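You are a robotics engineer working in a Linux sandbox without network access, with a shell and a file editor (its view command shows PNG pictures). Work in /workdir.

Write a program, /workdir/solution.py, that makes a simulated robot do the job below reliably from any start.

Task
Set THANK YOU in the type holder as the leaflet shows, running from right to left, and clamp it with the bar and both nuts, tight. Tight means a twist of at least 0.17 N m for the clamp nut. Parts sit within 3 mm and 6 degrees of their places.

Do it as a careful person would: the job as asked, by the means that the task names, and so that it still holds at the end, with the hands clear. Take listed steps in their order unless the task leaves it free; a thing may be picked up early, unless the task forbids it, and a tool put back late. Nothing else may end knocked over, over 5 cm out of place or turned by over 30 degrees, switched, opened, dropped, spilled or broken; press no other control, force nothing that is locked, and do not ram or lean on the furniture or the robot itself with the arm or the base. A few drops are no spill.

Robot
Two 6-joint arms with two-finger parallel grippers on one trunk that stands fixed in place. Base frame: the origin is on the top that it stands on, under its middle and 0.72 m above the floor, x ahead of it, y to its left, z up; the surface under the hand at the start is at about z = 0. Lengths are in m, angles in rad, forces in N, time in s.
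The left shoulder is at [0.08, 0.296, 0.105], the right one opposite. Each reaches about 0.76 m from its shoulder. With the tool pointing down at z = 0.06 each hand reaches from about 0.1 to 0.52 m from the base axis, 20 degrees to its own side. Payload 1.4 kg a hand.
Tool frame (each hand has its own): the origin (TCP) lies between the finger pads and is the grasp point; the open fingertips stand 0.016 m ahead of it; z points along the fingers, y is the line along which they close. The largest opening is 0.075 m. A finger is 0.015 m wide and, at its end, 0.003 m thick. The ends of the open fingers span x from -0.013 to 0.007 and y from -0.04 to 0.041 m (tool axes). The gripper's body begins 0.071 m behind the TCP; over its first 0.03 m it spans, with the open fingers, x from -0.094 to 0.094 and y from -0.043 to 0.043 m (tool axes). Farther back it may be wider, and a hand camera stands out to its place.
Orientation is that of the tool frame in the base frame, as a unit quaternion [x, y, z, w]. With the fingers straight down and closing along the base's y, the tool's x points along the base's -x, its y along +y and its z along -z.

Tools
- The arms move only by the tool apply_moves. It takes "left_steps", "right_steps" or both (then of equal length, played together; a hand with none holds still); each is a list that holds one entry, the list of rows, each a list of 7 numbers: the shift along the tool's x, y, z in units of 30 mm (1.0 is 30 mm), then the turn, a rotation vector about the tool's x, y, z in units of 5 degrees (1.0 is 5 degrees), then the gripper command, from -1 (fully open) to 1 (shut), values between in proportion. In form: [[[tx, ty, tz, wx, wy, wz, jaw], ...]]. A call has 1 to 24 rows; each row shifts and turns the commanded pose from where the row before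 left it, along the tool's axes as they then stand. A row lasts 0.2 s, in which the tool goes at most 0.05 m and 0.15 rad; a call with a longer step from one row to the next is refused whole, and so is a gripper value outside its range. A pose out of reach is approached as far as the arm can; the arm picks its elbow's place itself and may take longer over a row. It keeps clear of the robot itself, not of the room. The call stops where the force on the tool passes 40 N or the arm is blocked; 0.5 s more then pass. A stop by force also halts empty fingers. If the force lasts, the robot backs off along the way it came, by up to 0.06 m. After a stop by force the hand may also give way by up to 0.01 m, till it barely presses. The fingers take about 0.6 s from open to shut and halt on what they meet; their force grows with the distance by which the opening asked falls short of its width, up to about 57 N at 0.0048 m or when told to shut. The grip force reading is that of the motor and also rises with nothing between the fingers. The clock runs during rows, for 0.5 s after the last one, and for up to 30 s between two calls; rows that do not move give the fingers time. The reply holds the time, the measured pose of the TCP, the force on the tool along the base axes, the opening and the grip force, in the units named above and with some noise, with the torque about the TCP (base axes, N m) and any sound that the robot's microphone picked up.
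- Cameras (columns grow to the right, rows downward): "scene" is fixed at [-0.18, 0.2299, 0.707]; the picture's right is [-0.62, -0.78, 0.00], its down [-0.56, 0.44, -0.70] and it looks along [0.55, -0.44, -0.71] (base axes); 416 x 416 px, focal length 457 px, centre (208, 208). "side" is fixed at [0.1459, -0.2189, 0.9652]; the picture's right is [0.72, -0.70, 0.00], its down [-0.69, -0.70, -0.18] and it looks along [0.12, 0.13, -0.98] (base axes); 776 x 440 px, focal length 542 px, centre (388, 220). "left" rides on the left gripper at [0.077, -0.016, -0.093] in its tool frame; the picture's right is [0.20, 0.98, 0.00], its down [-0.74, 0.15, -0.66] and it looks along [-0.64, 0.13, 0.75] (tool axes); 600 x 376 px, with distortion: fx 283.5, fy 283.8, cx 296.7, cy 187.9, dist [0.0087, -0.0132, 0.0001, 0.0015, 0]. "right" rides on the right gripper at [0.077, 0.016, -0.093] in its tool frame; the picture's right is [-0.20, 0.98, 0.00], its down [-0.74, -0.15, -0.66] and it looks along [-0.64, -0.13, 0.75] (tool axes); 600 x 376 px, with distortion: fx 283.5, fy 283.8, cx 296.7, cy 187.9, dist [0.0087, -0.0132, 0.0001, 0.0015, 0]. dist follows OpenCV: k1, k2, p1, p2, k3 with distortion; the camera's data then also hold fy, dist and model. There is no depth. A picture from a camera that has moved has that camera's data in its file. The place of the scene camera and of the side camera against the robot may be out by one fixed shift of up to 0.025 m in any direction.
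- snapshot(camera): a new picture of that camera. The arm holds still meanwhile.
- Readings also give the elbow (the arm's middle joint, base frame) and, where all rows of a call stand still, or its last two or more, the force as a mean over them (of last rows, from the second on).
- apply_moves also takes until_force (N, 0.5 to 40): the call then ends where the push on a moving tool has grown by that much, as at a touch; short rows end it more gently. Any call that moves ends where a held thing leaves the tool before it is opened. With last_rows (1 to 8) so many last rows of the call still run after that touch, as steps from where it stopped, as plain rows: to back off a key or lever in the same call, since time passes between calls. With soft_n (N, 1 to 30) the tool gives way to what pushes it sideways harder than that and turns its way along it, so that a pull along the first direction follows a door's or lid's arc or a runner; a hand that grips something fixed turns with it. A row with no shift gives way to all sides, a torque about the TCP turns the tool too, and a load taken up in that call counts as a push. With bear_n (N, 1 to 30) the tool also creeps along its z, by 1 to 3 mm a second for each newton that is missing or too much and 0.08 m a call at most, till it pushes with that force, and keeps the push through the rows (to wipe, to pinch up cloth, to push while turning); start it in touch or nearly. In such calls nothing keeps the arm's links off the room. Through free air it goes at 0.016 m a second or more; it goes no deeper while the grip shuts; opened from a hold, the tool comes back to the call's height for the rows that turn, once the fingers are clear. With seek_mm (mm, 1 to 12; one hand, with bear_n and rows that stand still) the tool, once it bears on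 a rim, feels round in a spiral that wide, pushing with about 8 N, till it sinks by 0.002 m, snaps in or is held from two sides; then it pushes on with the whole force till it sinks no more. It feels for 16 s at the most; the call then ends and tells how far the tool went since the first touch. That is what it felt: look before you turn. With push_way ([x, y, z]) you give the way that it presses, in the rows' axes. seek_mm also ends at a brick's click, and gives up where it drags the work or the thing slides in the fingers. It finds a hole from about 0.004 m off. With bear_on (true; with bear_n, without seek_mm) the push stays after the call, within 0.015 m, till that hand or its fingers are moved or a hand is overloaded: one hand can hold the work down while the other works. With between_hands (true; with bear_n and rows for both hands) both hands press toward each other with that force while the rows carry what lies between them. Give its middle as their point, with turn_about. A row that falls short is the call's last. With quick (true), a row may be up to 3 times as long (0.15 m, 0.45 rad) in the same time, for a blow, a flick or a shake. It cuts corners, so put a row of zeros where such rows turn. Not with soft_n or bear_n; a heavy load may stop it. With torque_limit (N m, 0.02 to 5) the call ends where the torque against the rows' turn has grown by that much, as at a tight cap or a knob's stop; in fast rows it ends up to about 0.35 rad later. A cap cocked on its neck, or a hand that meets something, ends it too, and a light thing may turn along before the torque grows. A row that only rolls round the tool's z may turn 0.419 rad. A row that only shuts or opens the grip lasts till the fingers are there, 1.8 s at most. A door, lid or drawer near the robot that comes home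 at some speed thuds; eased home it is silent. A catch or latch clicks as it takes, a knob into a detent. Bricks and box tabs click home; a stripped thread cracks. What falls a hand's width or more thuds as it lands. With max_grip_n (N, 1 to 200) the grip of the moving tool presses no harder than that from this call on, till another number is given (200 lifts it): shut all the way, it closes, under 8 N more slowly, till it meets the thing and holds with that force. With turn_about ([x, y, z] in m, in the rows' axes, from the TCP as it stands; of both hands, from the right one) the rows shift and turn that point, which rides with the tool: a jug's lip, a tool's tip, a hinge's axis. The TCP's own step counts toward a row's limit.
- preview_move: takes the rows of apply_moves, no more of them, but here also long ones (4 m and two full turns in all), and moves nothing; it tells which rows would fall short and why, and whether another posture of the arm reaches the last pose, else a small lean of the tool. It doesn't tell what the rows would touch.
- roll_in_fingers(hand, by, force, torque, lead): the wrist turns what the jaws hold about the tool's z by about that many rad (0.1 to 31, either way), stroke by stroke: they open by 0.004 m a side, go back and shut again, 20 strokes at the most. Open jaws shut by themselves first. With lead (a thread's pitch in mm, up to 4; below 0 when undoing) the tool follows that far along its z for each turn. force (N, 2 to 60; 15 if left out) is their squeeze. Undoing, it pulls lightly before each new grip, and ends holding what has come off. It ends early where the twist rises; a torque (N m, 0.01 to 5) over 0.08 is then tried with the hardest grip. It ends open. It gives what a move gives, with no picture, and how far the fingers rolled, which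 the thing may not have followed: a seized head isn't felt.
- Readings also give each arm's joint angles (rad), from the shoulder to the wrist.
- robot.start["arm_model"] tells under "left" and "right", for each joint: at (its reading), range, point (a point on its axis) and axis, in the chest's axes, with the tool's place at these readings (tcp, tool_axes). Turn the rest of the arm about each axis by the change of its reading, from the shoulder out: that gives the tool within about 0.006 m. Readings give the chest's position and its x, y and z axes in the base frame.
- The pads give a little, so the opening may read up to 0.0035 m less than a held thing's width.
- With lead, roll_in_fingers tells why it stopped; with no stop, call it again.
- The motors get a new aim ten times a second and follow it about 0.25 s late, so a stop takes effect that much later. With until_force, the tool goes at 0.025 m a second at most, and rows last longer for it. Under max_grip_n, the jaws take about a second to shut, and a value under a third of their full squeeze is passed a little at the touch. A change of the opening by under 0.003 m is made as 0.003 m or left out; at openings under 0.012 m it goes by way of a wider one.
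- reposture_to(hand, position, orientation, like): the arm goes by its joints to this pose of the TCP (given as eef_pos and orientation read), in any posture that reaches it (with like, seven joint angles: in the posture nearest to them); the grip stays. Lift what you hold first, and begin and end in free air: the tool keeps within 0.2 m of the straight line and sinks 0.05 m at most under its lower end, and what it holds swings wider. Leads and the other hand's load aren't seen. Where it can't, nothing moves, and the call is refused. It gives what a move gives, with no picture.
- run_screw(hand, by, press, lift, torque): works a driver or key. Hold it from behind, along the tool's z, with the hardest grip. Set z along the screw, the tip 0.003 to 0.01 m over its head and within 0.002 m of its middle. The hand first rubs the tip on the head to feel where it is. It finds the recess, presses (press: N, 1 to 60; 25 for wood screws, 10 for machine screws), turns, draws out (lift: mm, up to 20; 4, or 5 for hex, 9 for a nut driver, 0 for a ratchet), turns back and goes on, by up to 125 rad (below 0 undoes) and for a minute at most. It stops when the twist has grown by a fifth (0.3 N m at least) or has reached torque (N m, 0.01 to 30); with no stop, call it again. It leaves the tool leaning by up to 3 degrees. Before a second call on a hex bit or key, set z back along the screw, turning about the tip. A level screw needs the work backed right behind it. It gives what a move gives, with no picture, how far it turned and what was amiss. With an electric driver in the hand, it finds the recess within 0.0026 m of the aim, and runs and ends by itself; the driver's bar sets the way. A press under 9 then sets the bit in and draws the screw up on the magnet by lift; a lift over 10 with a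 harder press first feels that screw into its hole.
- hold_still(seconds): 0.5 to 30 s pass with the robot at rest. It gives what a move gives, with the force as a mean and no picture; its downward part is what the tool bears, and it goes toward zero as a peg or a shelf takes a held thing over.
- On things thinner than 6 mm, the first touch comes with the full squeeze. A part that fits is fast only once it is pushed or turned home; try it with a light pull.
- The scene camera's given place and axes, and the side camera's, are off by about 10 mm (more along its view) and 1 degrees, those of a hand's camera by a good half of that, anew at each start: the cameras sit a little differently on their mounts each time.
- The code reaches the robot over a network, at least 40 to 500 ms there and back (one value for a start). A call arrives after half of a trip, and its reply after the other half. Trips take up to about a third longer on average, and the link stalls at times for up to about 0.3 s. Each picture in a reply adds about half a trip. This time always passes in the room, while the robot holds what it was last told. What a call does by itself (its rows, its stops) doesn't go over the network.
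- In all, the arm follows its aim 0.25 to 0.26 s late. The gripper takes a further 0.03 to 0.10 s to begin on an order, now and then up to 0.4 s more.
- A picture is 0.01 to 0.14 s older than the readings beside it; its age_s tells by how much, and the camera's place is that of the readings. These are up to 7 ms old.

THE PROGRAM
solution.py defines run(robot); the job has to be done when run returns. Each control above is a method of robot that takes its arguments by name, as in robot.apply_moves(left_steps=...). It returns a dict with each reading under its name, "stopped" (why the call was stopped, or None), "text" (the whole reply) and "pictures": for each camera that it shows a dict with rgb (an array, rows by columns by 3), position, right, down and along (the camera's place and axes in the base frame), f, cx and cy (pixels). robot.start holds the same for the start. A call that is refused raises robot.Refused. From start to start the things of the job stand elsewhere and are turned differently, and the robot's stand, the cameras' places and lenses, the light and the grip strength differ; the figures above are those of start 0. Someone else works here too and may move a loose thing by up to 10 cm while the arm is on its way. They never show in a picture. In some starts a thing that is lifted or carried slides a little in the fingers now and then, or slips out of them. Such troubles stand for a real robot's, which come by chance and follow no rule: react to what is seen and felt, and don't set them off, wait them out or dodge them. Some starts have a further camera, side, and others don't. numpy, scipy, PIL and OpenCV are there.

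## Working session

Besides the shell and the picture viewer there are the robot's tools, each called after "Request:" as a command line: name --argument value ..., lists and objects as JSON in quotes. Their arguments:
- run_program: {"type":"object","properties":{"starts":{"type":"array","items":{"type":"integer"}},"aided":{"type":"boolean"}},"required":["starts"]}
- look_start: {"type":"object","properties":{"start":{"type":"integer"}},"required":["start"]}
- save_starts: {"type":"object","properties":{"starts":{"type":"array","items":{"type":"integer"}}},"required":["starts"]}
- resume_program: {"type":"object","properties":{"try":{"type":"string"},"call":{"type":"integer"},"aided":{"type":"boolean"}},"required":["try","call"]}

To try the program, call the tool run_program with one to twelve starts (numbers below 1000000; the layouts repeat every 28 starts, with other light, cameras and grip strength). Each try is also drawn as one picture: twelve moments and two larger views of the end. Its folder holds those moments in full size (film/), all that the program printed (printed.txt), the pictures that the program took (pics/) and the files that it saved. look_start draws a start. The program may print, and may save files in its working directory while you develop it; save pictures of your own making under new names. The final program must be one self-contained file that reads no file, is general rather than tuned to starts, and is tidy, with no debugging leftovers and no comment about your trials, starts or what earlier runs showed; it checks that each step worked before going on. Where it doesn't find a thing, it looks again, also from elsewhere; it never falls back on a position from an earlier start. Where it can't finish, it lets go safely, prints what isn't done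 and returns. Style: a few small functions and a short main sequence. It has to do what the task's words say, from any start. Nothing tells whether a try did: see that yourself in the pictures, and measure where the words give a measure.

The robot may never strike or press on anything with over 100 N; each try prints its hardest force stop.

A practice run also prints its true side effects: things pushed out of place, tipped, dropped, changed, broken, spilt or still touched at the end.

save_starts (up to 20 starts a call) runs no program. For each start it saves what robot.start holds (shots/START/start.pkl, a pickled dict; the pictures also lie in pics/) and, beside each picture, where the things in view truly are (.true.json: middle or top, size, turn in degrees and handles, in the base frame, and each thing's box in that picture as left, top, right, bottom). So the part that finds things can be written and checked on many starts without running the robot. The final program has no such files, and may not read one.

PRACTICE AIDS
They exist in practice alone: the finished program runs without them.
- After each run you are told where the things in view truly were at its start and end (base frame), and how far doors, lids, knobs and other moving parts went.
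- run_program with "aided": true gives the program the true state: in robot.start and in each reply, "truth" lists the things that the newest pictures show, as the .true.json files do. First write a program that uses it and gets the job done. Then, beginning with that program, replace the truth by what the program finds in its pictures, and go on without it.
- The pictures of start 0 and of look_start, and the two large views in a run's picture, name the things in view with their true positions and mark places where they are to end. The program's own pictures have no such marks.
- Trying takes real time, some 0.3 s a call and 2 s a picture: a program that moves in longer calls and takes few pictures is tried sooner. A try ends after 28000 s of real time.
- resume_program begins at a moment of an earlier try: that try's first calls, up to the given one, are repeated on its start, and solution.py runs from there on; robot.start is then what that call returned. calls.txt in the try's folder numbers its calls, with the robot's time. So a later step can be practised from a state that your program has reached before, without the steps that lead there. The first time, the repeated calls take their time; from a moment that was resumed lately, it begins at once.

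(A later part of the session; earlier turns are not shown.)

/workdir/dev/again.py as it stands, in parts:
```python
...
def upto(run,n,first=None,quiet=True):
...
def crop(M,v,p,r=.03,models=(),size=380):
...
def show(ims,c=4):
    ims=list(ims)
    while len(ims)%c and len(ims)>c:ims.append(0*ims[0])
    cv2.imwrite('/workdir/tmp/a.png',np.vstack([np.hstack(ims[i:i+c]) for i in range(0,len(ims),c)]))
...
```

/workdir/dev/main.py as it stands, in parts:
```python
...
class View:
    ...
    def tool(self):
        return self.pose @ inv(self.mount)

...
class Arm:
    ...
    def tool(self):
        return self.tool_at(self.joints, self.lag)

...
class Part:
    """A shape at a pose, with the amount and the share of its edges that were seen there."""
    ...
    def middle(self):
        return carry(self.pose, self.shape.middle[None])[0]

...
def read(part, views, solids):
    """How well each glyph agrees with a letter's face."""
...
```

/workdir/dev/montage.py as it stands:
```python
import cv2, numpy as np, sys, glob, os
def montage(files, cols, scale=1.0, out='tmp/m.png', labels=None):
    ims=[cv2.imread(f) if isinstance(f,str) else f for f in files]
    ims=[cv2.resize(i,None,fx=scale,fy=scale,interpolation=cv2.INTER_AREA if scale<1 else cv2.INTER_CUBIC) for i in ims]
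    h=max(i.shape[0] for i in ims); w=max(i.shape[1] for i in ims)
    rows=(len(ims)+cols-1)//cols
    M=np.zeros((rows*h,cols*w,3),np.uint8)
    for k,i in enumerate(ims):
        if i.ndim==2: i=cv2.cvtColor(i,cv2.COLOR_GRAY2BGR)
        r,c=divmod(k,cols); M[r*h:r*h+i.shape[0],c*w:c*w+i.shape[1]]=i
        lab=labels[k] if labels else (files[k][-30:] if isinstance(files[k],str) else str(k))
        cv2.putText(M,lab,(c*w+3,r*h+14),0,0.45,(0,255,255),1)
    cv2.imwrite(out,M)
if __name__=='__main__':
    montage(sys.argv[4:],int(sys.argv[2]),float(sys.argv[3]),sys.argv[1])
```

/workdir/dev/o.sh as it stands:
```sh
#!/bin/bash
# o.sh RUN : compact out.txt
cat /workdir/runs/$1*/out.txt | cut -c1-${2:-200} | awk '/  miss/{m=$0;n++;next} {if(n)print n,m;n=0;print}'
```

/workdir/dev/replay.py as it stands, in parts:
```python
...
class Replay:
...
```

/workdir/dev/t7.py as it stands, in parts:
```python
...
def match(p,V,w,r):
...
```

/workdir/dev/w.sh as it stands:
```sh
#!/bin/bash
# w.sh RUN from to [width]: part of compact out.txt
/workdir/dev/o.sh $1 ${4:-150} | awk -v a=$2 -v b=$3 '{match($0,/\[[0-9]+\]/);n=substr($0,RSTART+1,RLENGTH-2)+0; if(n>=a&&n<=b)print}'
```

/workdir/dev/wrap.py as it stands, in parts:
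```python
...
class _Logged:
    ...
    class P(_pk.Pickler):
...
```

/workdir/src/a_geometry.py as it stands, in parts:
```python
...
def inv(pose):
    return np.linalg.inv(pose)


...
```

View /workdir/runs/032_start48/film.png

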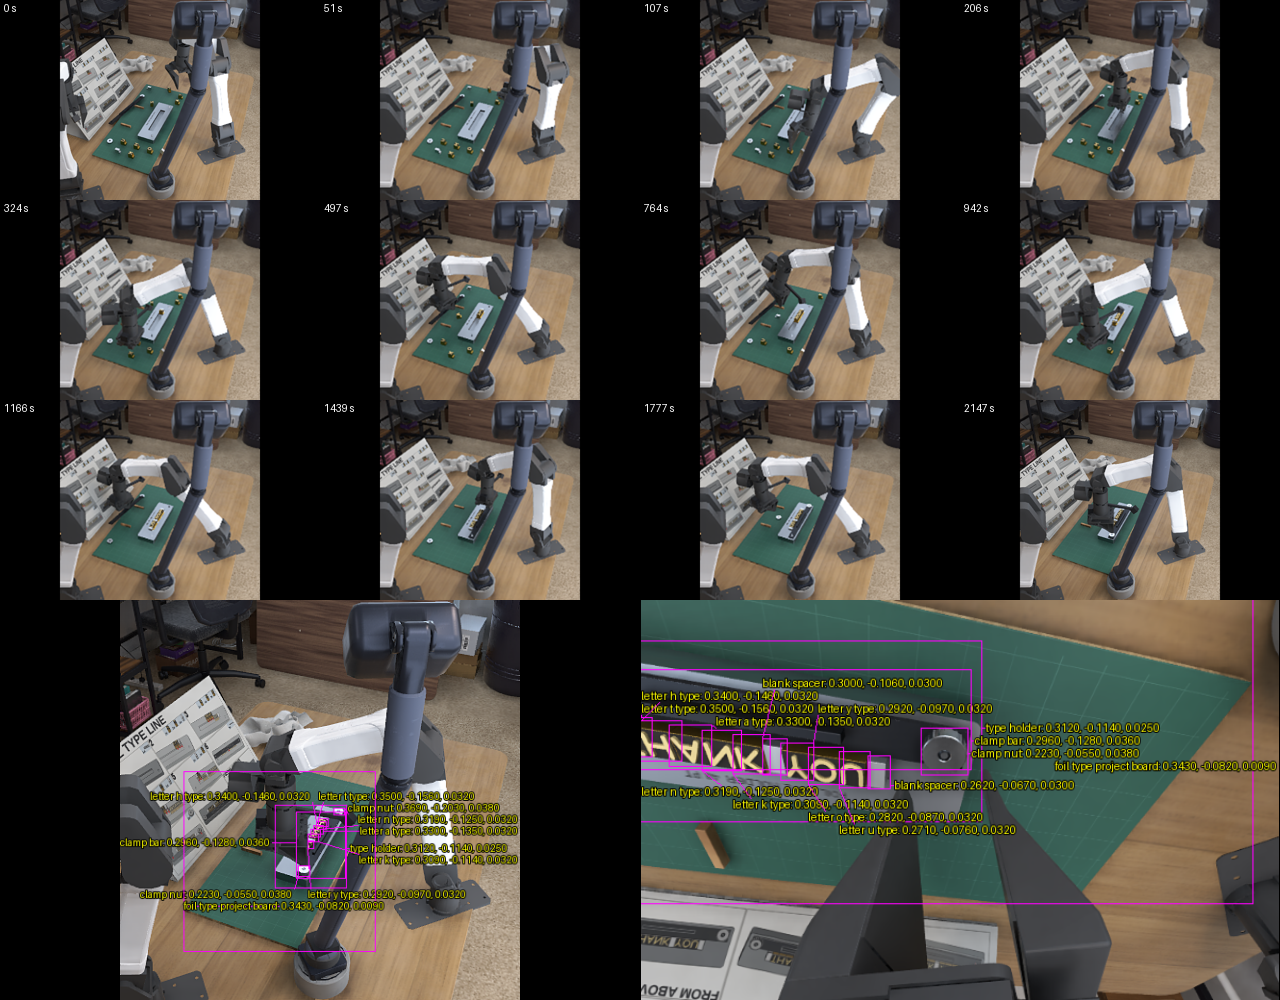

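```bash
cd /workdir; dev/w.sh 032_start64 74 134; grep -B5 RETRY runs/032_start{47,48,54}/out.txt | cut -d/ -f2- | sed 's/out.txt//' | grep -v RETRY | awk '{printf "%s\n",$0}' | grep step | cut -c10-90 | awk '{a[NR%4]=$0} NR%4==0{print a[1];print a[2];print a[3];print a[0];print ""}' | head -50
```

```text
[75] examine True spacer spacer [-137.07 -160.06   10.11] 1 75 0.71 3
[75] plan spacer 0 0.01815559421366014 0.01815559421366014 tool z [-0.    0.01 -1.  ] [-1.1  2.5 28.5]
[79] sight spacer [-0.05 -0.21 -0.06  0.44 -0.15  0.23] 29 0.72 0.61
1 [80]   miss [ 1.17  1.05 -0.27  0.17 -0.29  0.32]
[81] sight spacer [ 0.08 -0.16 -0.08  0.43 -0.21 -0.12] 30 0.73 0.56
1 [82]   miss [ 0.82  0.22 -0.13  0.15  0.02  0.01]
[86] hold spacer [-0.01 -1.21 -0.01  0.36 -0.81  0.27] 20 20 0.73 0.0169
[89] hold spacer [-1.14 -0.26  2.79  0.68  4.67  0.16] 12 17 0.68 0.0169
3 [92]   miss [-0.43  0.15  0.07 -0.21  0.05  0.35]
[93] hold spacer [-0.12  0.21  0.09 -0.13 -0.03  0.36] 18 20 0.7 0.0169
[94]  step (-6, 3, -4.5, 14) [-0.17  1.77  2.08  0.12 -0.03  0.13] [0.5 0.9 3. ]
[95]  step (-6, -2, -6, 14) [ 0.61  2.81  2.73  0.5  -0.24  0.23] [5.2 4.2 0.8]
[96]  step (-6, -1.5, -6) [ 0.75  2.29  2.92  0.79 -0.25 -0.04] [-5.1 -4.9 -1.7]
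[97]  step (-6, -0.5, -8.5) [ 0.8   1.56  5.43  0.85 -0.26 -0.03] [ 0.6 -0.4  5.4]
[97] RETRY
[98]  step (-6, 0, 8) [-0.39 -0.14 -2.11 -0.48  0.37 -0.17] [-6.3 -5.  -3.1]
[99] hold spacer [-0.   -0.01  0.05  0.05  0.05  0.12] 25 25 0.82 0.0169
3 [102]   miss [-0.28 -0.19 -0.35 -0.4   0.08 -0.02]
[103] hold spacer [-0.1  -0.08  0.09  0.15 -0.11  0.03] 18 19 0.69 0.0169
[104]  step (-6, 3, -4.5, 14) [ 0.73  0.74  0.48 -0.03  0.13 -0.09] [0.1 0.8 3.8]
[105]  step (-6, -2, -6, 14) [ 0.95  3.07  1.23  0.4  -0.14 -0.11] [5.  4.  0.7]
[106]  step (-6, -1.5, -6) [ 1.01  3.68  2.92  1.08 -0.45  0.18] [-5.3 -4.1 -1.8]
[107]  step (-6, -0.5, -8.5) [ 0.86  2.63  5.39  1.09 -0.4   0.06] [-1.3 -1.6  4.6]
[107] RETRY
[108]  step (-6, 0, 8) [-0.28 -0.99 -2.92 -0.72  0.23 -0.15] [-4.8 -3.9 -2.8]
[109] hold spacer [ 0.1   0.18 -0.03 -0.22  0.26  0.15] 24 24 0.8 0.0169
4 [113]   miss [-0.04  0.66 -0.51  0.17  0.26 -0.39]
[114] hold spacer [-0.09 -0.26  0.11  0.29 -0.05 -0.16] 14 16 0.62 0.0169
[115]  step (-6, 3, -4.5, 14) [-0.1   0.68  1.02  0.19  0.05 -0.05] [0.7 0.7 3.2]
[116]  step (-6, -2, -6, 14) [ 1.48  2.78  1.23  0.77 -0.29  0.04] [5.2 4.6 2.2]
[117]  step (-6, -1.5, -6) [ 1.47  0.85  1.59  0.54 -0.27 -0.14] [-6.  -5.1 -2.2]
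[118]  step (-6, -0.5, -8.5) [ 1.45  0.71  1.57  0.44 -0.14 -0.43] [ 0.2 -1.   3.3]
[119]  step (3, 0, -8) [-4.05  0.45  1.18  0.33  0.96  0.12] [-8.2 -1.7 -2.4]
[120]  step (0, 0, -9.5) [-2.03  0.18 -0.37  0.44  0.61 -0.29] [1.4 0.6 2.9]
[124] sight spacer [-10.    -0.64  -0.02   0.17  -0.06   4.9 ] 2 0.38 0.62
[124] seat_type: the spacer is not where it was
[134] examine True spacer spacer [64.64 -2.4  24.75] 91 23 0.76 3
[134] plan spacer 0 inf inf tool z [ 1.   -0.    0.01] [-4.4  2.5 26.8]
[134] seat_type: there is no way to grip the spacer
47/-[91]  step (-6, 3, -4.5, 14) [-0.79 -0.33  0.63 -0.07  0.19 -0.04] [ 1.5 -1.9
47/-[92]  step (-6, -2, -6, 14) [-0.28  2.98  0.04  0.15 -0.25 -0.02] [7.1 2.4 0.
47/-[93]  step (-6, -1.5, -6) [-0.04  2.22  4.91  1.19  0.18 -0.12] [-6.6 -2.9  0
47/-[94]  step (-6, -0.5, -8.5) [ 0.13  1.3   7.35  1.17  0.12 -0.23] [ 1.2 -2.  

47/-[101]  step (-6, 3, -4.5, 14) [-0.7  -1.05  0.14 -0.16  0.13  0.25] [0.4 0.5 
47/-[102]  step (-6, -2, -6, 14) [ 1.59  2.4   1.77  0.53 -0.41  0.18] [5.8 1.8 0
47/-[103]  step (-6, -1.5, -6) [ 2.1   2.82  4.83  1.49 -0.36 -0.3 ] [-6.6 -3.5  
47/-[104]  step (-6, -0.5, -8.5) [ 1.55  1.65  7.    1.34 -0.42 -0.35] [-0.4 -0.8

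47/-[111]  step (-6, 3, -4.5, 14) [-0.31 -0.47 -0.01 -0.02 -0.1   0.02] [1.4 1.  
47/-[112]  step (-6, -2, -6, 14) [ 1.14  1.9   2.76  0.82 -0.12  0.21] [5.8 3.2 0
47/-[113]  step (-6, -1.5, -6) [ 1.36  2.26  4.25  1.1  -0.1  -0.5 ] [-5.7 -3.  -
47/-[114]  step (-6, -0.5, -8.5) [ 1.34  1.    6.51  1.13 -0.11 -0.21] [ 0.3 -0.4

47/-[120]  step (-6, 3, -4.5, 14) [-0.39 -0.55 -0.58 -0.06  0.15 -0.06] [-0.8  1.
47/-[121]  step (-6, -2, -6, 14) [ 1.29  3.22  1.4   0.57 -0.47  0.08] [5.9 2.3 1
47/-[122]  step (-6, -1.5, -6) [ 1.19  2.81  3.88  1.02 -0.41 -0.62] [-5.8 -3.   
47/-[123]  step (-6, -0.5, -8.5) [ 1.29  1.82  6.35  1.08 -0.44 -0.39] [ 0.8 -1.2

47/-[503]  step (-6, 3, -4.5, 14) [ 1.31 -0.65  0.01  0.01 -0.21  0.27] [ 1.9 -1.
47/-[504]  step (-6, -2, -6, 14) [ 1.28  2.85  1.94  1.26 -0.1   0.18] [4.5 2.7 1
47/-[505]  step (-6, -1.5, -6) [ 0.25  2.88  4.9   1.46 -0.42  0.29] [-4.8 -4.1  
47/-[506]  step (-6, -0.5, -8.5) [ 0.09  1.87  7.36  1.45 -0.37  0.29] [-5.9 -4.4

47/-[513]  step (-6, 3, -4.5, 14) [ 1.11 -0.73 -0.99 -0.11  0.14  0.13] [1.2 0.  
47/-[514]  step (-6, -2, -6, 14) [ 1.09  3.51  0.67  0.64 -0.27  0.03] [5.8 4.4 0
47/-[515]  step (-6, -1.5, -6) [ 0.86  4.11  4.94  1.24 -0.58  0.17] [-6.1 -3.7  
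47/-[516]  step (-6, -0.5, -8.5) [ 0.89  3.32  7.26  1.3  -0.57  0.17] [1.  1.4 6

48/-[453]  step (-6, 3, -4.5, 14) [ 0.56  0.44  0.78  0.2  -0.06 -0.04] [ 0.7 -1.
48/-[454]  step (-6, -2, -6, 14) [-0.43  2.44  4.33  0.96  0.01  0.2 ] [5.5 3.9 1
48/-[455]  step (-6, -1.5, -6) [-1.34  2.41  5.01  1.21  0.06  0.17] [-5.7 -2.3  
48/-[456]  step (-6, -0.5, -8.5) [-1.37  1.74  7.51  1.26  0.06  0.29] [-4.  -0.4

54/-[96]  step (-6, 3, -4.5, 14) [-0.71 -0.08 -2.26 -0.47  0.21  0.14] [1.1 0.8 6
54/-[97]  step (-6, -2, -6, 14) [-0.57  3.   -0.54  0.53 -0.16  0.31] [4.9 2.8 0.
54/-[98]  step (-6, -1.5, -6) [-1.3   2.93  4.14  0.92 -0.04  0.07] [-5.6 -4.3  1
54/-[99]  step (-6, -0.5, -8.5) [-1.18  1.21  6.12  0.81  0.    0.01] [-0.2 -0.1 

54/-[476]  step (-6, 3, -4.5, 14) [ 0.12  0.51 -0.55 -0.14  0.1   0.12] [ 2.  -0.
54/-[477]  step (-6, -2, -6, 14) [ 1.11  1.48  2.46  0.4   0.18 -0.01] [3.5 5.8 1
54/-[478]  step (-6, -1.5, -6) [ 0.16  2.34  5.31  1.09 -0.83  0.66] [-3.3 -5.   
54/-[479]  step (-6, -0.5, -8.5) [ 0.27  1.18  7.29  0.9  -0.86  0.72] [-2.2  1.9

54/-[661]  step (-6, 3, -4.5, 14) [-0.97  1.36 -0.82 -0.14 -0.07 -0.06] [ 0.  -0.
54/-[662]  step (-6, -2, -6, 14) [-0.03  3.49  1.01  1.    0.13 -0.1 ] [2.4 5.9 0
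54/-[663]  step (-6, -1.5, -6) [-0.91  4.1   5.81  1.25 -0.46  0.38] [-3.4 -4.5  
54/-[664]  step (-6, -0.5, -8.5) [-0.81  2.8   7.55  1.11 -0.5   0.38] [-1.7  2.1
```

```bash
cd /workdir/dev; cat > /tmp/q.py <<'E'
from again import *
M,b,V=upto('032_start64',114);grip=b.grip
M,b,V=upto('032_start64',134)
ims=[]
for k in (86,89,99,114):
    v=V[k];P=M.Part(M.SPACER,v.tool@M.inv(grip));ims.append(crop(M,v,P.middle,.025,[P]))
p=[q for q in b.loose if q.shape.name=='spacer' and abs(q.middle[0]-.064)<.01][0]
print(p.pose,list(V))
for k in list(V)[-4:]:ims.append(crop(M,V[k],p.middle,.03,[p]))
show(ims)
R=Replay('032_start64')
for n in range(118,125):
    r=R.L[n][2];print(n,R.L[n][0],r.get('right_eef_pos'),r.get('right_gripper_width'),r.get('right_ft_force'),[ (k,r[k]) for k in r if 'sound' in k])
E
OMP_NUM_THREADS=1 timeout 500 python3 -c "exec(open('/tmp/q.py').read())"
```

```text
[[-0.01  0.   -1.    0.07]
 [-0.02  1.    0.   -0.  ]
 [ 1.    0.02 -0.01  0.02]
 [ 0.    0.    0.    1.  ]] [69, 72, 75, 79, 81, 86, 89, 93, 99, 103, 109, 114, 124, 128, 131, 134]
118 apply_moves [0.3607, -0.1581, 0.0528] 0.0169 [0.2, -1.0, 3.3] []
119 apply_moves [0.3631, -0.1622, 0.0533] 0.0169 [-8.2, -1.7, -2.4] []
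120 apply_moves [0.3625, -0.1602, 0.0499] 0.0169 [1.4, 0.6, 2.9] []
121 apply_moves [0.3632, -0.1618, 0.05] 0.0248 [-1.0, -1.9, 1.5] []
122 reposture_to [0.3631, -0.1619, 0.0502] 0.0248 [0.0, -1.0, 0.3] []
123 apply_moves [0.3629, -0.1624, 0.0765] 0.0248 [0.8, 0.1, -3.8] []
124 snapshot None None None []
```

View /workdir/tmp/a.png

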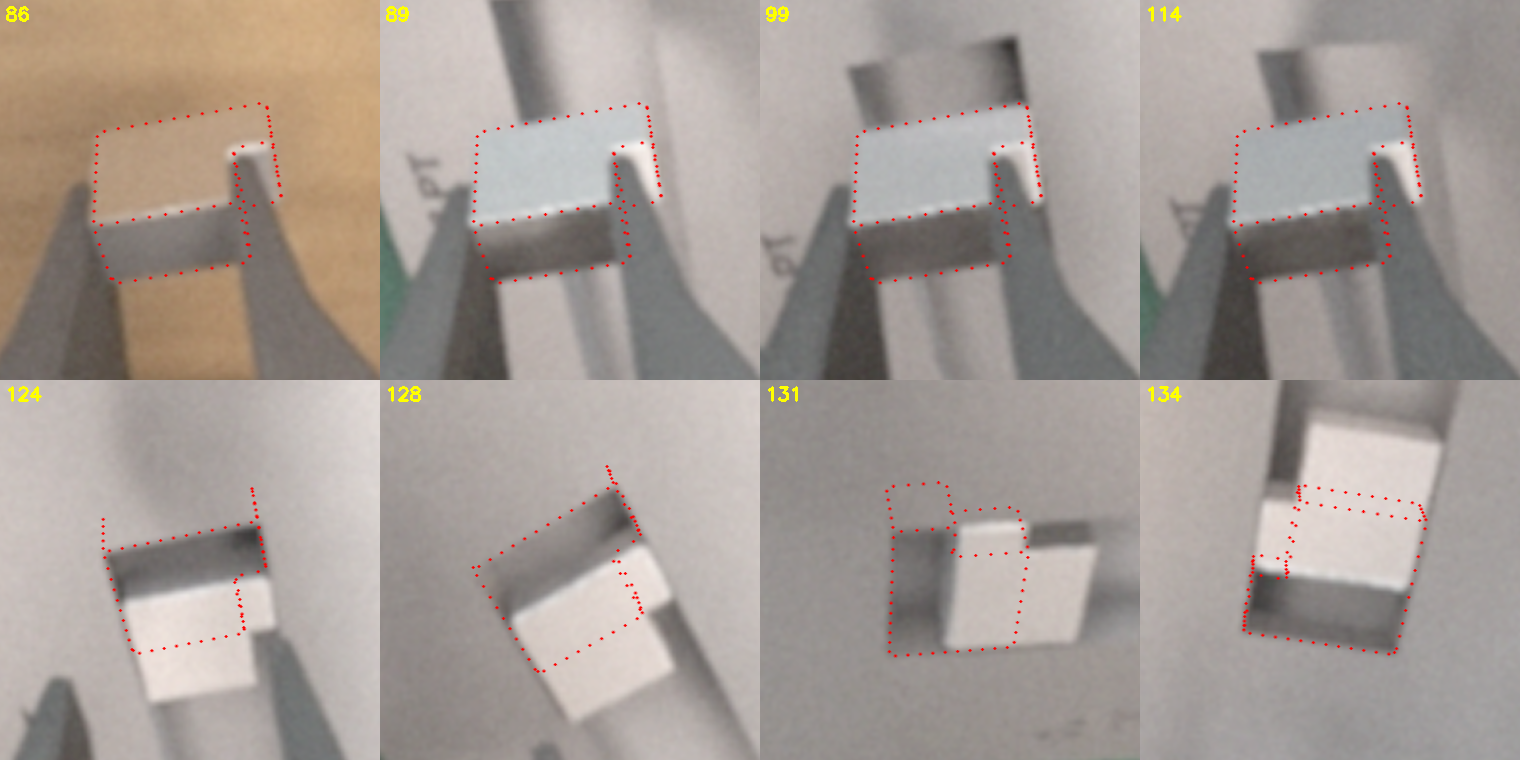

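```bash
cd /workdir; cat > dev/holds.py <<'E'
import re,glob,sys,numpy as np
n=0
for f in sorted(g for a in sys.argv[1:] for g in glob.glob(f'/workdir/runs/{a}*/out.txt')):
    prev=''
    for l in open(f):
        m=re.match(r'\[(\d+)\] hold (.*?) \[(.*?)\] (-?\d+) (-?\d+) (\S+) (\S+)',l)
        if m:
            n+=1;g=np.array(m[3].split(),float)
            if abs(.8*g[0]+.6*g[2])>1.3 or np.hypot(g[0],g[2])>2.2 or abs(g[4])>6 or float(m[6])<.5: print(f.split('/')[3][-11:],'first' if 'sight' in prev else 'LATER',l.strip())
        if 'miss' not in l:prev=l
print(n)
E
python3 dev/holds.py 031 032
```

```text
031_start33 first [128] hold spacer [ -0.12  -0.09  -0.14   1.42 -13.48   0.63] 3 11 0.66 0.0093
031_start33 first [157] hold spacer [ 0.17  0.06 -0.87  0.8  -3.04  1.29] -1 2 0.37 0.0093
031_start33 LATER [160] hold spacer [-3.38  0.47 -2.7  -0.44  7.01 -0.47] 0 7 0.47 0.0093
031_start33 first [200] hold spacer [-0.91  0.76  2.94 -0.58  2.61  0.36] 15 19 0.79 0.0171
031_start33 first [239] hold unread letter [ 1.18  1.01  0.76  1.03 -3.05  1.  ] 19 28 0.82 0.0168
031_start43 first [630] hold T [-0.28  0.19  1.41  0.52 -9.64  0.91] 3 7 0.53 0.0122
031_start43 LATER [747] hold A [ 2.    0.25  1.37 -0.06  2.25  0.72] 5 34 0.76 0.017
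031_start43 first [931] hold unread letter [ 0.86 -0.34 -3.26 -0.63 -2.89 -0.16] 15 20 0.65 0.0223
031_start43 LATER [934] hold unread letter [ 0.16 -0.07  0.38  0.32 12.18  0.61] 13 18 0.63 0.0223
031_start43 first [963] hold unread letter [-4.59  0.29  3.3  -0.4   1.18  0.49] 13 18 0.78 0.017
031_start49 LATER [88] hold spacer [ -0.53   0.43  -0.47   0.42 -28.87  -0.35] 18 21 0.77 0.0168
031_start49 LATER [91] hold spacer [ 0.64 -0.45  0.49  0.4  28.85  0.71] 15 23 0.87 0.0168
031_start49 first [126] hold spacer [ -0.36   0.16   0.12  -0.3  -16.23   0.5 ] 3 8 0.58 0.0092
031_start49 LATER [130] hold spacer [ 2.41 -0.02 -0.24  0.29 11.52  0.05] 3 10 0.66 0.0091
031_start49 first [176] hold spacer [-1.84 -0.15 -2.68  0.91  1.44  0.79] 6 29 0.87 0.0167
031_start49 LATER [594] hold U [ 0.03 -0.36  2.51  0.98  1.36 -0.33] 39 46 0.76 0.0169
031_start49 first [1099] hold spacer [-3.69 -0.57  1.2   1.32  5.26 -0.67] -4 16 0.64 0.0188
031_start49 LATER [1102] hold spacer [ 0.27  0.52  0.09 -0.25  0.15  0.27] 8 8 0.49 0.0188
031_start49 first [1136] hold spacer [ -6.28  -0.1   -0.27   0.42 -18.61   0.46] 2 6 0.46 0.0192
031_start49 LATER [1139] hold spacer [-4.78 -0.44 -0.93 -0.22 15.23  0.03] -2 7 0.5 0.0192
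032_start34 first [465] hold spacer [ 1.42  0.4  -0.21  1.19 13.09  1.45] 19 25 0.86 0.0168
032_start34 LATER [469] hold spacer [ -1.14   0.18  -0.56   0.99 -13.03   0.12] 21 28 0.88 0.0168
032_start34 first [765] hold nut [-1.76 -0.54 -2.93  0.28  5.62 -0.01] -1 15 0.69 0.0226
032_start47 first [161] hold T [-1.44 -0.32 -1.03  0.08  2.06  0.68] 5 37 0.72 0.0171
032_start47 first [322] hold N [ 1.27  0.76 -2.85  0.43 -1.41  0.89] 32 44 0.73 0.0171
032_start47 first [464] hold spacer [ -0.41  -0.27  -2.41   0.53 -11.06   0.62] 10 26 0.78 0.0167
032_start48 first [86] hold spacer [ 4.   -0.56 -1.51  0.15  6.36  1.53] 14 20 0.63 0.0166
032_start48 LATER [89] hold spacer [-2.66 -0.49  1.68  0.78 -4.87 -0.1 ] 14 18 0.61 0.0166
032_start48 first [248] hold N [ 1.69  0.53 -3.7   0.45 -5.24  0.66] 14 18 0.56 0.017
032_start48 first [286] hold N [ 1.16  0.03 -3.73 -0.6  -3.83  0.55] 7 25 0.66 0.017
032_start48 first [611] hold spacer [-1.66  0.61 -0.85  0.13 -1.5   0.72] 9 27 0.73 0.0166
032_start48 first [656] hold bar [ -3.5   -0.21   1.56   0.5  -16.15  -1.01] -1 11 0.44 0.0056
032_start48 LATER [659] hold bar [ -2.56  -0.13   1.07  -0.26 -14.73  -0.78] -1 7 0.41 0.0056
032_start48 first [929] hold nut [-2.63  0.39  2.4   0.33 -2.87  0.85] 15 18 0.77 0.0226
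032_start54 first [139] hold T [ -3.11   1.52  -0.44   1.04 -18.17   0.5 ] 14 25 0.62 0.0169
032_start54 first [167] hold T [ -1.19  -0.09   0.66   1.23 -16.39   0.5 ] 18 23 0.61 0.0169
032_start54 LATER [170] hold T [ 1.18 -0.01  0.87  0.04 15.7   0.22] 24 36 0.83 0.0169
032_start54 first [349] hold N [ 1.39 -0.05  0.67  1.    1.25  0.79] 28 32 0.57 0.0169
032_start54 first [431] hold spacer [ 1.2   0.35 -0.8   0.3   7.01  0.62] 19 26 0.84 0.0166
032_start54 LATER [434] hold spacer [-2.2  -0.37  1.16  0.72 -8.04  0.35] 20 27 0.89 0.0166
032_start54 LATER [524] hold spacer [ 1.5   0.14 -0.25  0.3   7.86 -0.06] 21 26 0.83 0.0168
032_start54 LATER [529] hold spacer [-1.68 -0.09  0.48  0.62 -9.4  -0.36] 17 21 0.74 0.0168
032_start54 first [583] hold spacer [ 0.87 -0.02 -2.72  0.72  4.78  0.14] 16 20 0.75 0.0166
032_start54 LATER [586] hold spacer [-1.24 -0.25  1.83  0.83 -5.1   0.16] 15 21 0.73 0.0166
032_start54 LATER [617] hold spacer [ 2.32  0.68 -1.44 -0.21  9.35  0.43] 16 24 0.81 0.0168
032_start54 LATER [622] hold spacer [-2.47 -0.67  1.75  1.28 -9.04 -0.27] 11 22 0.77 0.0168
032_start54 first [651] hold spacer [-1.33 -0.52 -0.4   0.51  0.99  0.46] 18 21 0.69 0.0168
032_start54 first [1409] hold spacer [-2.9   1.73 -3.19 -0.62  6.86  0.9 ] -10 22 0.79 0.0168
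032_start54 first [1515] hold bar [ 7.4  -0.85 -6.61 -0.26  2.55  0.46] -4 41 0.55 0.0181
032_start58 first [467] hold Y [-1.34  0.79  2.1   0.49  2.45  1.15] 28 38 0.75 0.017
032_start64 LATER [89] hold spacer [-1.14 -0.26  2.79  0.68  4.67  0.16] 12 17 0.68 0.0169
464
```

```bash
cd /workdir; dev/w.sh 031_start33 97 118; dev/w.sh 031_start49 91 101; echo; dev/w.sh 032_start58 160 180 220; echo; dev/w.sh 032_start47 420 436; dev/w.sh 032_start47 656 690;  cd dev; python3 - <<'E'
from again import *
R=Replay('032_start47')
for n in (435,671,687):
    r=R.L[n][2];print(n,r['right_joint angles'],[(k,r[k]) for k in r if 'reach' in k])
R=Replay('032_start58')
for n in range(172,179):
    r=R.L[n][2];print(n,R.L[n][0],r.get('right_eef_pos'),r.get('right_gripper_width'),r.get('right_ft_force'),r.get('stopped'))
E
```

```text
[97] hold spacer [ 0.04 -0.08 -0.09  0.41  0.05 -0.08] 26 27 0.85 0.0168
[98]  step (-6, 3, -3.5, 12) [ 0.54 -0.61  0.33 -0.2  -0.19  0.18] [-0.1  1.1  3. ]
[99]  step (-6, -2, -3.5, 12) [ 2.17  0.91  2.65  0.47 -0.25 -0.19] [5.5 4.3 0.7]
[100]  step (-6, -1.5, -4) [ 1.37  3.84  3.63  1.07 -0.31 -0.01] [-5.  -4.  -0.4]
[101]  step (-6, -0.5, -8) [ 1.48  2.2   7.15  0.93 -0.38 -0.02] [ 2.2 -0.2  7.1]
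[102]  step (3, 0, -8) [-4.99  1.97  7.54  1.33  0.77  0.28] [-7.4 -1.   2.6]
[103]  step (0, 0, -9.5) [-3.71  2.05  8.55  1.19  0.7   0.53] [-1.8 -2.4  9.6]
[107] sight spacer [-5.31  3.02 -0.   -0.09 -0.01  3.16] -3 0.28 0.66
[107] seat_type: the spacer is not where it was
[118] examine True spacer spacer [65.49  0.26 33.79] 58 23 0.56 3
[118] plan spacer 48 7.2379708176772315 0.3739740975522352 tool z [ 0.02 -0.04 -1.  ] [ 0.   14.95 18.21]
[91] hold spacer [ 0.64 -0.45  0.49  0.4  28.85  0.71] 15 23 0.87 0.0168
[92]  step (-6, 3, -3.5, 12) [-0.9  -0.86 -0.23  0.03  0.07  0.24] [ 6.4 -0.1  0.2]
[93]  step (-6, -2, -3.5, 12) [ 0.31  3.2   1.09  0.8  -0.48  0.2 ] [6.4 3.1 0.4]
[94]  step (-6, -1.5, -4) [ 0.1   3.32  2.86  1.05  0.05 -0.01] [-6.5 -3.9 -0.8]
[95]  step (-6, -0.5, -8) [-0.63  2.37  6.93  0.99  0.08  0.05] [ 1.5 -1.   7.9]
[96]  step (3, 0, -8) [-4.15  2.32  6.52  1.06  0.32  0.59] [-8.2 -0.4  2.2]
[97]  step (0, 0, -9.5) [-0.89  1.86  7.98  1.15  0.74  0.17] [1.1 2.  8.9]
[101] sight spacer [ -3.11  -6.44  -0.06   0.06   0.03 -17.39] 4 0.42 0.73
[101] seat_type: the spacer is not where it was

[161] examine True O O [-154.44  -39.     19.15] 0 86 0.69 2
[161] examine True H H [-159.49   13.7    19.11] 0 141 0.71 3
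[161] plan H 0 1.0180609523324644 0.6022375706969447 tool z [ 0.01  0.21 -0.98] [-6.89  2.5  28.74]
[165] sight H [-0.1  -0.12  0.12  0.22 -0.01 -1.07] 37 0.63 0.63
1 [166]   miss [ 1.66 -0.34  0.15  0.11 -0.2   0.04]
[167] sight H [ 0.23  0.08  0.07  0.16 -0.03 -0.64] 29 0.57 0.59
5 [172]   miss [-1.2  -0.27 -1.11 -0.26  0.08  0.73]
[176] seat_type: stopped in row 3 (right hand): the force on the tool passed its limit at 40 N (the readings are from after the stop); the commanded pose is now the measured one
[180] set_down 0.41738416580346727 [170.   0.   8.] [0. 0. 1.] [ 0.21 -0.01 -0.98]

[420] sight K [-0.56 -0.04 -0.12  0.   -0.01  0.72] 30 0.65 0.7
[420] CHECKPOINT 6 call 420 t 727.8
[430] examine True spacer spacer [-161.33 -160.12   10.16] 0 78 0.71 3
[430] plan spacer 0 3.3800676742346303 2.2044971696496845 tool z [-0.58  0.1  -0.81] [-11.45   2.5   27.71]
[434] sight spacer [ 0.55 -0.5  -0.07 -0.26 -0.13 -0.53] 28 0.87 0.75
[435] seat_type: right hand out of reach, approached as far as the arm can
[656] sight U [-0.26  0.29 -0.12 -0.01 -0.12  1.22] 37 0.73 0.72
[656] CHECKPOINT 10 call 656 t 1131.3
[666] examine True spacer spacer [-161.34 -160.16   10.26] 0 72 0.68 3
[666] plan spacer 0 3.380274386407801 2.204703881822855 tool z [-0.58  0.1  -0.81] [-11.45   2.5   27.71]
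[670] sight spacer [ 0.41 -0.36 -0.04 -0.2   0.09 -1.18] 27 0.88 0.8
[671] seat_type: right hand out of reach, approached as far as the arm can
[682] examine True spacer spacer [-161.23 -160.28   10.34] 0 86 0.8 3
[682] plan spacer 0 3.3779628994628874 2.2023923948779416 tool z [-0.58  0.12 -0.81] [-11.45   2.5   27.71]
[686] sight spacer [ 0.35 -0.11 -0.05 -0.16  0.02  0.12] 22 0.9 0.82
[687] seat_type: right hand out of reach, approached as far as the arm can
435 [0.599, -0.45, 0.0, 2.698, 0.942, 0.944, 1.583] [('right hand out of reach, approached as far as the arm can', "row 2 (row 2: the arm would meet the robot's body; short by 0.015 m and 0.017 rad)")]
671 [0.559, -0.408, 0.0, 2.723, 0.92, 0.942, 1.532] [('right hand out of reach, approached as far as the arm can', "row 2 (row 2: the arm would meet the robot's body; short by 0.005 m and 0.017 rad)")]
687 [0.546, -0.473, 0.0, 2.693, 0.99, 0.944, 1.534] [('right hand out of reach, approached as far as the arm can', "row 2 (row 2: the arm would meet the robot's body; short by 0.016 m and 0.017 rad)")]
172 apply_moves [0.299, -0.0888, 0.0354] 0.028 [0.4, -0.3, 2.3] None
173 apply_moves [0.2989, -0.0918, 0.0331] 0.028 [1.3, 1.0, 3.2] None
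174 apply_moves [0.2993, -0.0918, 0.0331] 0.0218 [1.2, 0.9, 4.6] None
175 reposture_to [0.2996, -0.0917, 0.0335] 0.0218 [-0.4, 0.4, 1.1] None
176 apply_moves [0.301, -0.0914, 0.0403] 0.0173 [1.0, 1.3, 2.1] stopped in row 3 (right hand): the force on the tool passed its limit at 40 N (the readings are from after the stop); the commanded pose is now the measured one
177 reposture_to [0.3011, -0.0911, 0.0404] 0.0173 [0.7, -0.5, -0.2] None
178 apply_moves [0.3, -0.0958, 0.0847] 0.0173 [-1.1, 0.0, -4.3] None
```

```bash
cd /workdir; dev/w.sh 032_start54 408 680 | grep -v -E 'miss|step|hold'; dev/w.sh 032_start54 958 1487 | grep -v -E 'step|examine True ([A-Zn][ut]*) \1 ' | head -70
```

```text
[408] sight K [-0.26  0.59 -0.34  0.47 -0.13  0.56] 35 0.69 0.71
[408] CHECKPOINT 6 call 408 t 663.6
[418] examine True spacer spacer [-237.8   194.08    9.88] 0 53 0.7 2
[418] plan spacer 0 3.709234919484162 2.370973706766446 tool z [ 0.25  0.63 -0.74] [-11.33   2.5   28.42]
[421] sight spacer [ 0.08  1.29  0.15  0.35 -0.21 -1.61] 30 0.74 0.53
[424] sight spacer [ 0.4  -0.17  0.05  0.28 -0.16 -0.45] 28 0.73 0.53
[433] set_down 2.6934685008517585 [-1.95 88.88  9.12] [0.19 0.11 0.97] [ 0.51  0.3  -0.8 ]
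[449] examine True spacer spacer [-4.11 89.07 17.94] 0 86 0.74 3
[449] plan spacer 0 3.7050750966579082 2.3668138839401918 tool z [ 0.58  0.35 -0.74] [-11.33   2.5   28.42]
[453] sight spacer [ 0.34  0.22 -0.26  0.14 -0.56 -0.26] 36 0.81 0.51
[455] sight spacer [ 1.47  0.03 -0.26  0.53 -1.97 -1.3 ] 40 0.89 0.47
[479] RETRY
[484] seat_type: a pose is out of reach
[488] set_down 1.5139631503910191 [170.   0.   8.] [0. 0. 1.] [ 0.    0.76 -0.65]
[505] examine True spacer spacer [172.    -1.55  18.01] 0 104 0.83 3
[505] plan spacer 0 3.709863128283085 2.3716019155653685 tool z [-0.    0.68 -0.74] [-11.33   2.5   28.42]
[508] sight spacer [ 0.21  0.17 -0.07  0.19 -0.08 -1.3 ] 42 0.89 0.5
[510] sight spacer [ 0.14  0.48 -0.01  0.08  0.02 -0.88] 35 0.82 0.52
[524] seat_type: a pose is out of reach
[528] set_down 1.5364971423724305 [170.   0.   8.] [0. 0. 1.] [-0.01  0.77 -0.64]
[545] examine True spacer spacer [170.13  -2.21  18.01] 0 103 0.84 3
[545] plan spacer 0 3.710213038065068 2.3719518253473515 tool z [-0.01  0.68 -0.74] [-11.33   2.5   28.42]
[548] sight spacer [ 0.37 -0.08 -1.39  2.42 -0.4  -1.34] 45 0.92 0.49
[550] sight spacer [ 0.22  2.59  0.9   0.05  0.03 -0.79] 40 0.88 0.52
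[557] set_down 1.4588824769288817 [ 0. 90.  8.] [0. 0. 1.] [-0.    0.73 -0.68]
[573] examine True spacer spacer [-0.72 91.6  18.16] 0 87 0.75 3
[573] plan spacer 0 3.7002708248381957 2.362009612120479 tool z [-0.01  0.67 -0.74] [-11.33   2.5   28.42]
[576] sight spacer [ 0.    0.91 -0.3   0.6  -0.28 -0.83] 40 0.86 0.51
[578] sight spacer [-0.17  0.57 -0.42  2.38  0.07 -0.56] 28 0.85 0.34
[585] set_down 1.462774001647835 [ 0. 90.  8.] [0. 0. 1.] [-0.01  0.73 -0.68]
[601] examine True spacer spacer [-0.69 89.96 18.07] 0 84 0.75 3
[601] plan spacer 0 3.7072674436606166 2.3690062309429 tool z [-0.03  0.67 -0.74] [-11.33   2.5   28.42]
[604] sight spacer [-0.11  1.21 -0.56  2.53 -0.19 -0.91] 44 0.92 0.48
[607] sight spacer [-1.05 -0.03  0.36 -0.83 -0.24 -0.46] 16 0.75 0.3
[617] seat_type: a pose is out of reach
[621] set_down 1.5223924001951115 [170.   0.   8.] [0. 0. 1.] [ 0.01  0.76 -0.65]
[638] examine True spacer spacer [172.5   -0.28  18.03] 0 98 0.81 3
[638] plan spacer 0 3.70818767295182 2.3699264602341037 tool z [-0.01  0.67 -0.74] [-11.33   2.5   28.42]
[641] sight spacer [ 0.45  0.39 -0.66  2.59 -0.49 -1.12] 45 0.92 0.49
[644] sight spacer [ 0.12  1.61  0.27  0.06  0.01 -1.25] 40 0.89 0.52
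[664] RETRY
[680] sight spacer [-3.34  0.32 -0.31 -0.31 -0.36  1.26] 22 0.81 0.54
[680] CHECKPOINT 7 call 680 t 1106.9
[958] sight U [-0.56 -0.15 -0.07 -0.04 -0.09 -0.77] 37 0.7 0.73
[958] CHECKPOINT 10 call 958 t 1569.7
[968] examine True spacer spacer [230.85 152.51  17.73] 0 51 0.59 3
[968] plan spacer 12 5.450770552326432 0.6452365635765368 tool z [ 0.19  0.25 -0.95] [-3.71  2.5  27.71]
[971] sight spacer [ 4.09  6.32 -0.38 -0.91 -1.95 -0.52] 6 0.42 0.29
[971] seat_type: the spacer is not where it was
[981] examine False spacer spacer [230.43 152.63  18.12] 178 2 0.36 3
[1046] bars [(array([ 15.7 , 177.17,  11.01]), 399), (array([ 0.81, 39.19, 16.49]), 186), (array([135.76, 172.97,  11.93]), 11)]
[1046] examine True None spacer [230.76 152.33  17.94] 0 69 0.75 4
[1056] examine False spacer spacer [232.18 151.25  17.86] 111 -9 0.3 3
[1125] bars [(array([ 15.66, 177.2 ,  11.  ]), 417), (array([ 2.77, 44.1 , 17.7 ]), 114), (array([158.12, 172.27,  11.22]), -13)]
[1125] examine True None spacer [230.94 152.43  18.11] 0 119 0.81 4
[1136] examine True spacer spacer [230.81 152.41  18.3 ] 0 42 0.52 3
[1136] plan spacer 12 5.443517840487187 0.6379838517372928 tool z [ 0.19  0.25 -0.95] [-3.71  2.5  27.71]
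[1139] sight spacer [ 5.14  8.68 -1.14  3.42 -3.93 -0.26] 7 0.43 0.3
[1139] seat_type: the spacer is not where it was
[1150] examine False spacer spacer [230.8  152.95  16.21] 178 5 0.4 3
[1215] bars [(array([ 15.49, 177.26,  10.77]), 432), (array([ 1.5 , 42.1 , 17.26]), 147), (array([155.83, 172.51,   9.9 ]), -46)]
[1215] examine True None spacer [230.98 152.5   17.99] 1 103 0.78 4
[1215] examine True None spacer [-187.81  243.79   13.71] 116 25 0.56 2
[1215] examine True None spacer [-102.23  -41.86   20.34] 131 22 0.64 3
[1215] examine True None spacer [-63.44 -38.28  18.95] 27 23 0.52 4
[1225] examine True spacer spacer [230.87 152.43  18.03] 0 37 0.53 3
[1225] plan spacer 12 5.449698632049118 0.6441646432992225 tool z [ 0.19  0.25 -0.95] [-3.71  2.5  27.71]
[1228] sight spacer [ 3.71  6.63 -0.85 -1.64  0.14 -0.26] 5 0.41 0.27
[1228] seat_type: the spacer is not where it was
[1239] examine False spacer spacer [-56.51 -41.86  39.73] 172 21 0.47 3
[1239] examine False spacer spacer [-107.19  -32.83   18.2 ] 176 15 0.77 3
[1304] bars [(array([ 15.62, 177.2 ,  11.05]), 383), (array([ 5.6 , 44.92, 20.06]), 127), (array([135.15, 173.73,  18.65]), -14)]
[1304] examine False spacer spacer [-186.72  250.07   14.11] 91 13 0.4 4
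[1304] examine True spacer spacer [230.63 152.33  17.85] 1 39 0.72 2
[1315] examine False spacer spacer [230.49 152.45  18.29] 178 -5 0.32 3
[1384] bars [(array([ 15.59, 177.22,  11.22]), 416), (array([ 6.28, 43.01, 17.59]), 137), (array([156.53, 172.36,  10.63]), -13)]
[1384] examine True None spacer [231.03 152.43  18.07] 0 118 0.8 4
[1395] examine True spacer spacer [230.8  152.41  18.25] 0 42 0.55 3
[1395] plan spacer 12 5.443250886998581 0.6377168982486866 tool z [ 0.19  0.25 -0.95] [-3.71  2.5  27.71]
[1398] sight spacer [ 5.34  8.15  0.    7.43 -7.89 -0.73] 9 0.46 0.28
5 [1403]   miss [ 0.1   0.24 -2.7  -0.37  0.04 -0.24]
[1404] sight spacer [-2.98 -6.75 -0.33 -0.02  0.53 -3.31] 24 0.63 0.72
1 [1405]   miss [ 0.36  0.64 -0.21 -0.27  0.04  0.36]
[1409] hold spacer [-2.9   1.73 -3.19 -0.62  6.86  0.9 ] -10 22 0.79 0.0168
[1411] set_down 5.058564620834162 [ 0. 90.  8.] [0. 0. 1.] [ 0.44 -0.   -0.9 ]
[1412] hold spacer [ 0.22  0.   -0.36 -0.16  1.17  0.28] 19 20 0.71 0.0168
2 [1414]   miss [-0.72  0.47 -0.09  0.4   0.43 -0.13]
[1428] examine True spacer spacer [-2.   89.81 18.05] 0 84 0.73 3
[1428] plan spacer 0 0.20124269875362927 0.20124269875362927 tool z [ 0.01 -0.   -1.  ] [-3.3  2.5 28.5]
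[1431] sight spacer [-0.12  0.05 -0.21  0.18  0.49 -0.44] 31 0.73 0.67
1 [1432]   miss [ 0.37 -1.4   0.16  0.   -0.26  0.16]
[1433] sight spacer [-0.1   0.01 -0.13  0.06  0.48  0.  ] 32 0.73 0.67
5 [1438]   miss [ 0.86 -1.06 -1.22 -0.29 -0.45 -0.01]
[1443] hold spacer [ 0.24  0.14  0.14  0.25 -0.87 -0.06] 25 27 0.73 0.0168
[1446] hold spacer [-0.18 -0.19  0.29  0.58  0.05  0.29] 33 36 0.87 0.0168
4 [1450]   miss [ 0.34 -0.47 -0.5   0.1  -0.5   0.07]
[1451] hold spacer [ 0.03  0.29 -0.03 -0.49 -0.07 -0.16] 32 35 0.85 0.0168
[1456] RETRY
[1458] hold spacer [ 0.62  0.12 -0.05 -0.74  2.65  0.46] 27 30 0.75 0.0168
5 [1463]   miss [-0.75 -1.36  1.12  0.16 -0.06 -0.24]
[1465] hold spacer [-0.29  0.04  0.04 -0.09 -1.48 -0.26] 30 31 0.79 0.0168
[1470] RETRY
[1472] hold spacer [ 0.08 -0.27  0.1   0.61  0.7   0.37] 26 30 0.75 0.0168
3 [1475]   miss [ 0.25 -0.25 -0.65 -0.11 -0.07  0.29]
[1476] hold spacer [-0.51  0.1   0.03 -0.08 -1.62 -0.29] 33 35 0.87 0.0168
[1487] sight spacer [ 0.29 -0.06 -0.13  0.26  0.07  1.33] 9 0.55 0.72
[1487] CHECKPOINT 11 call 1487 t 2569.1
```

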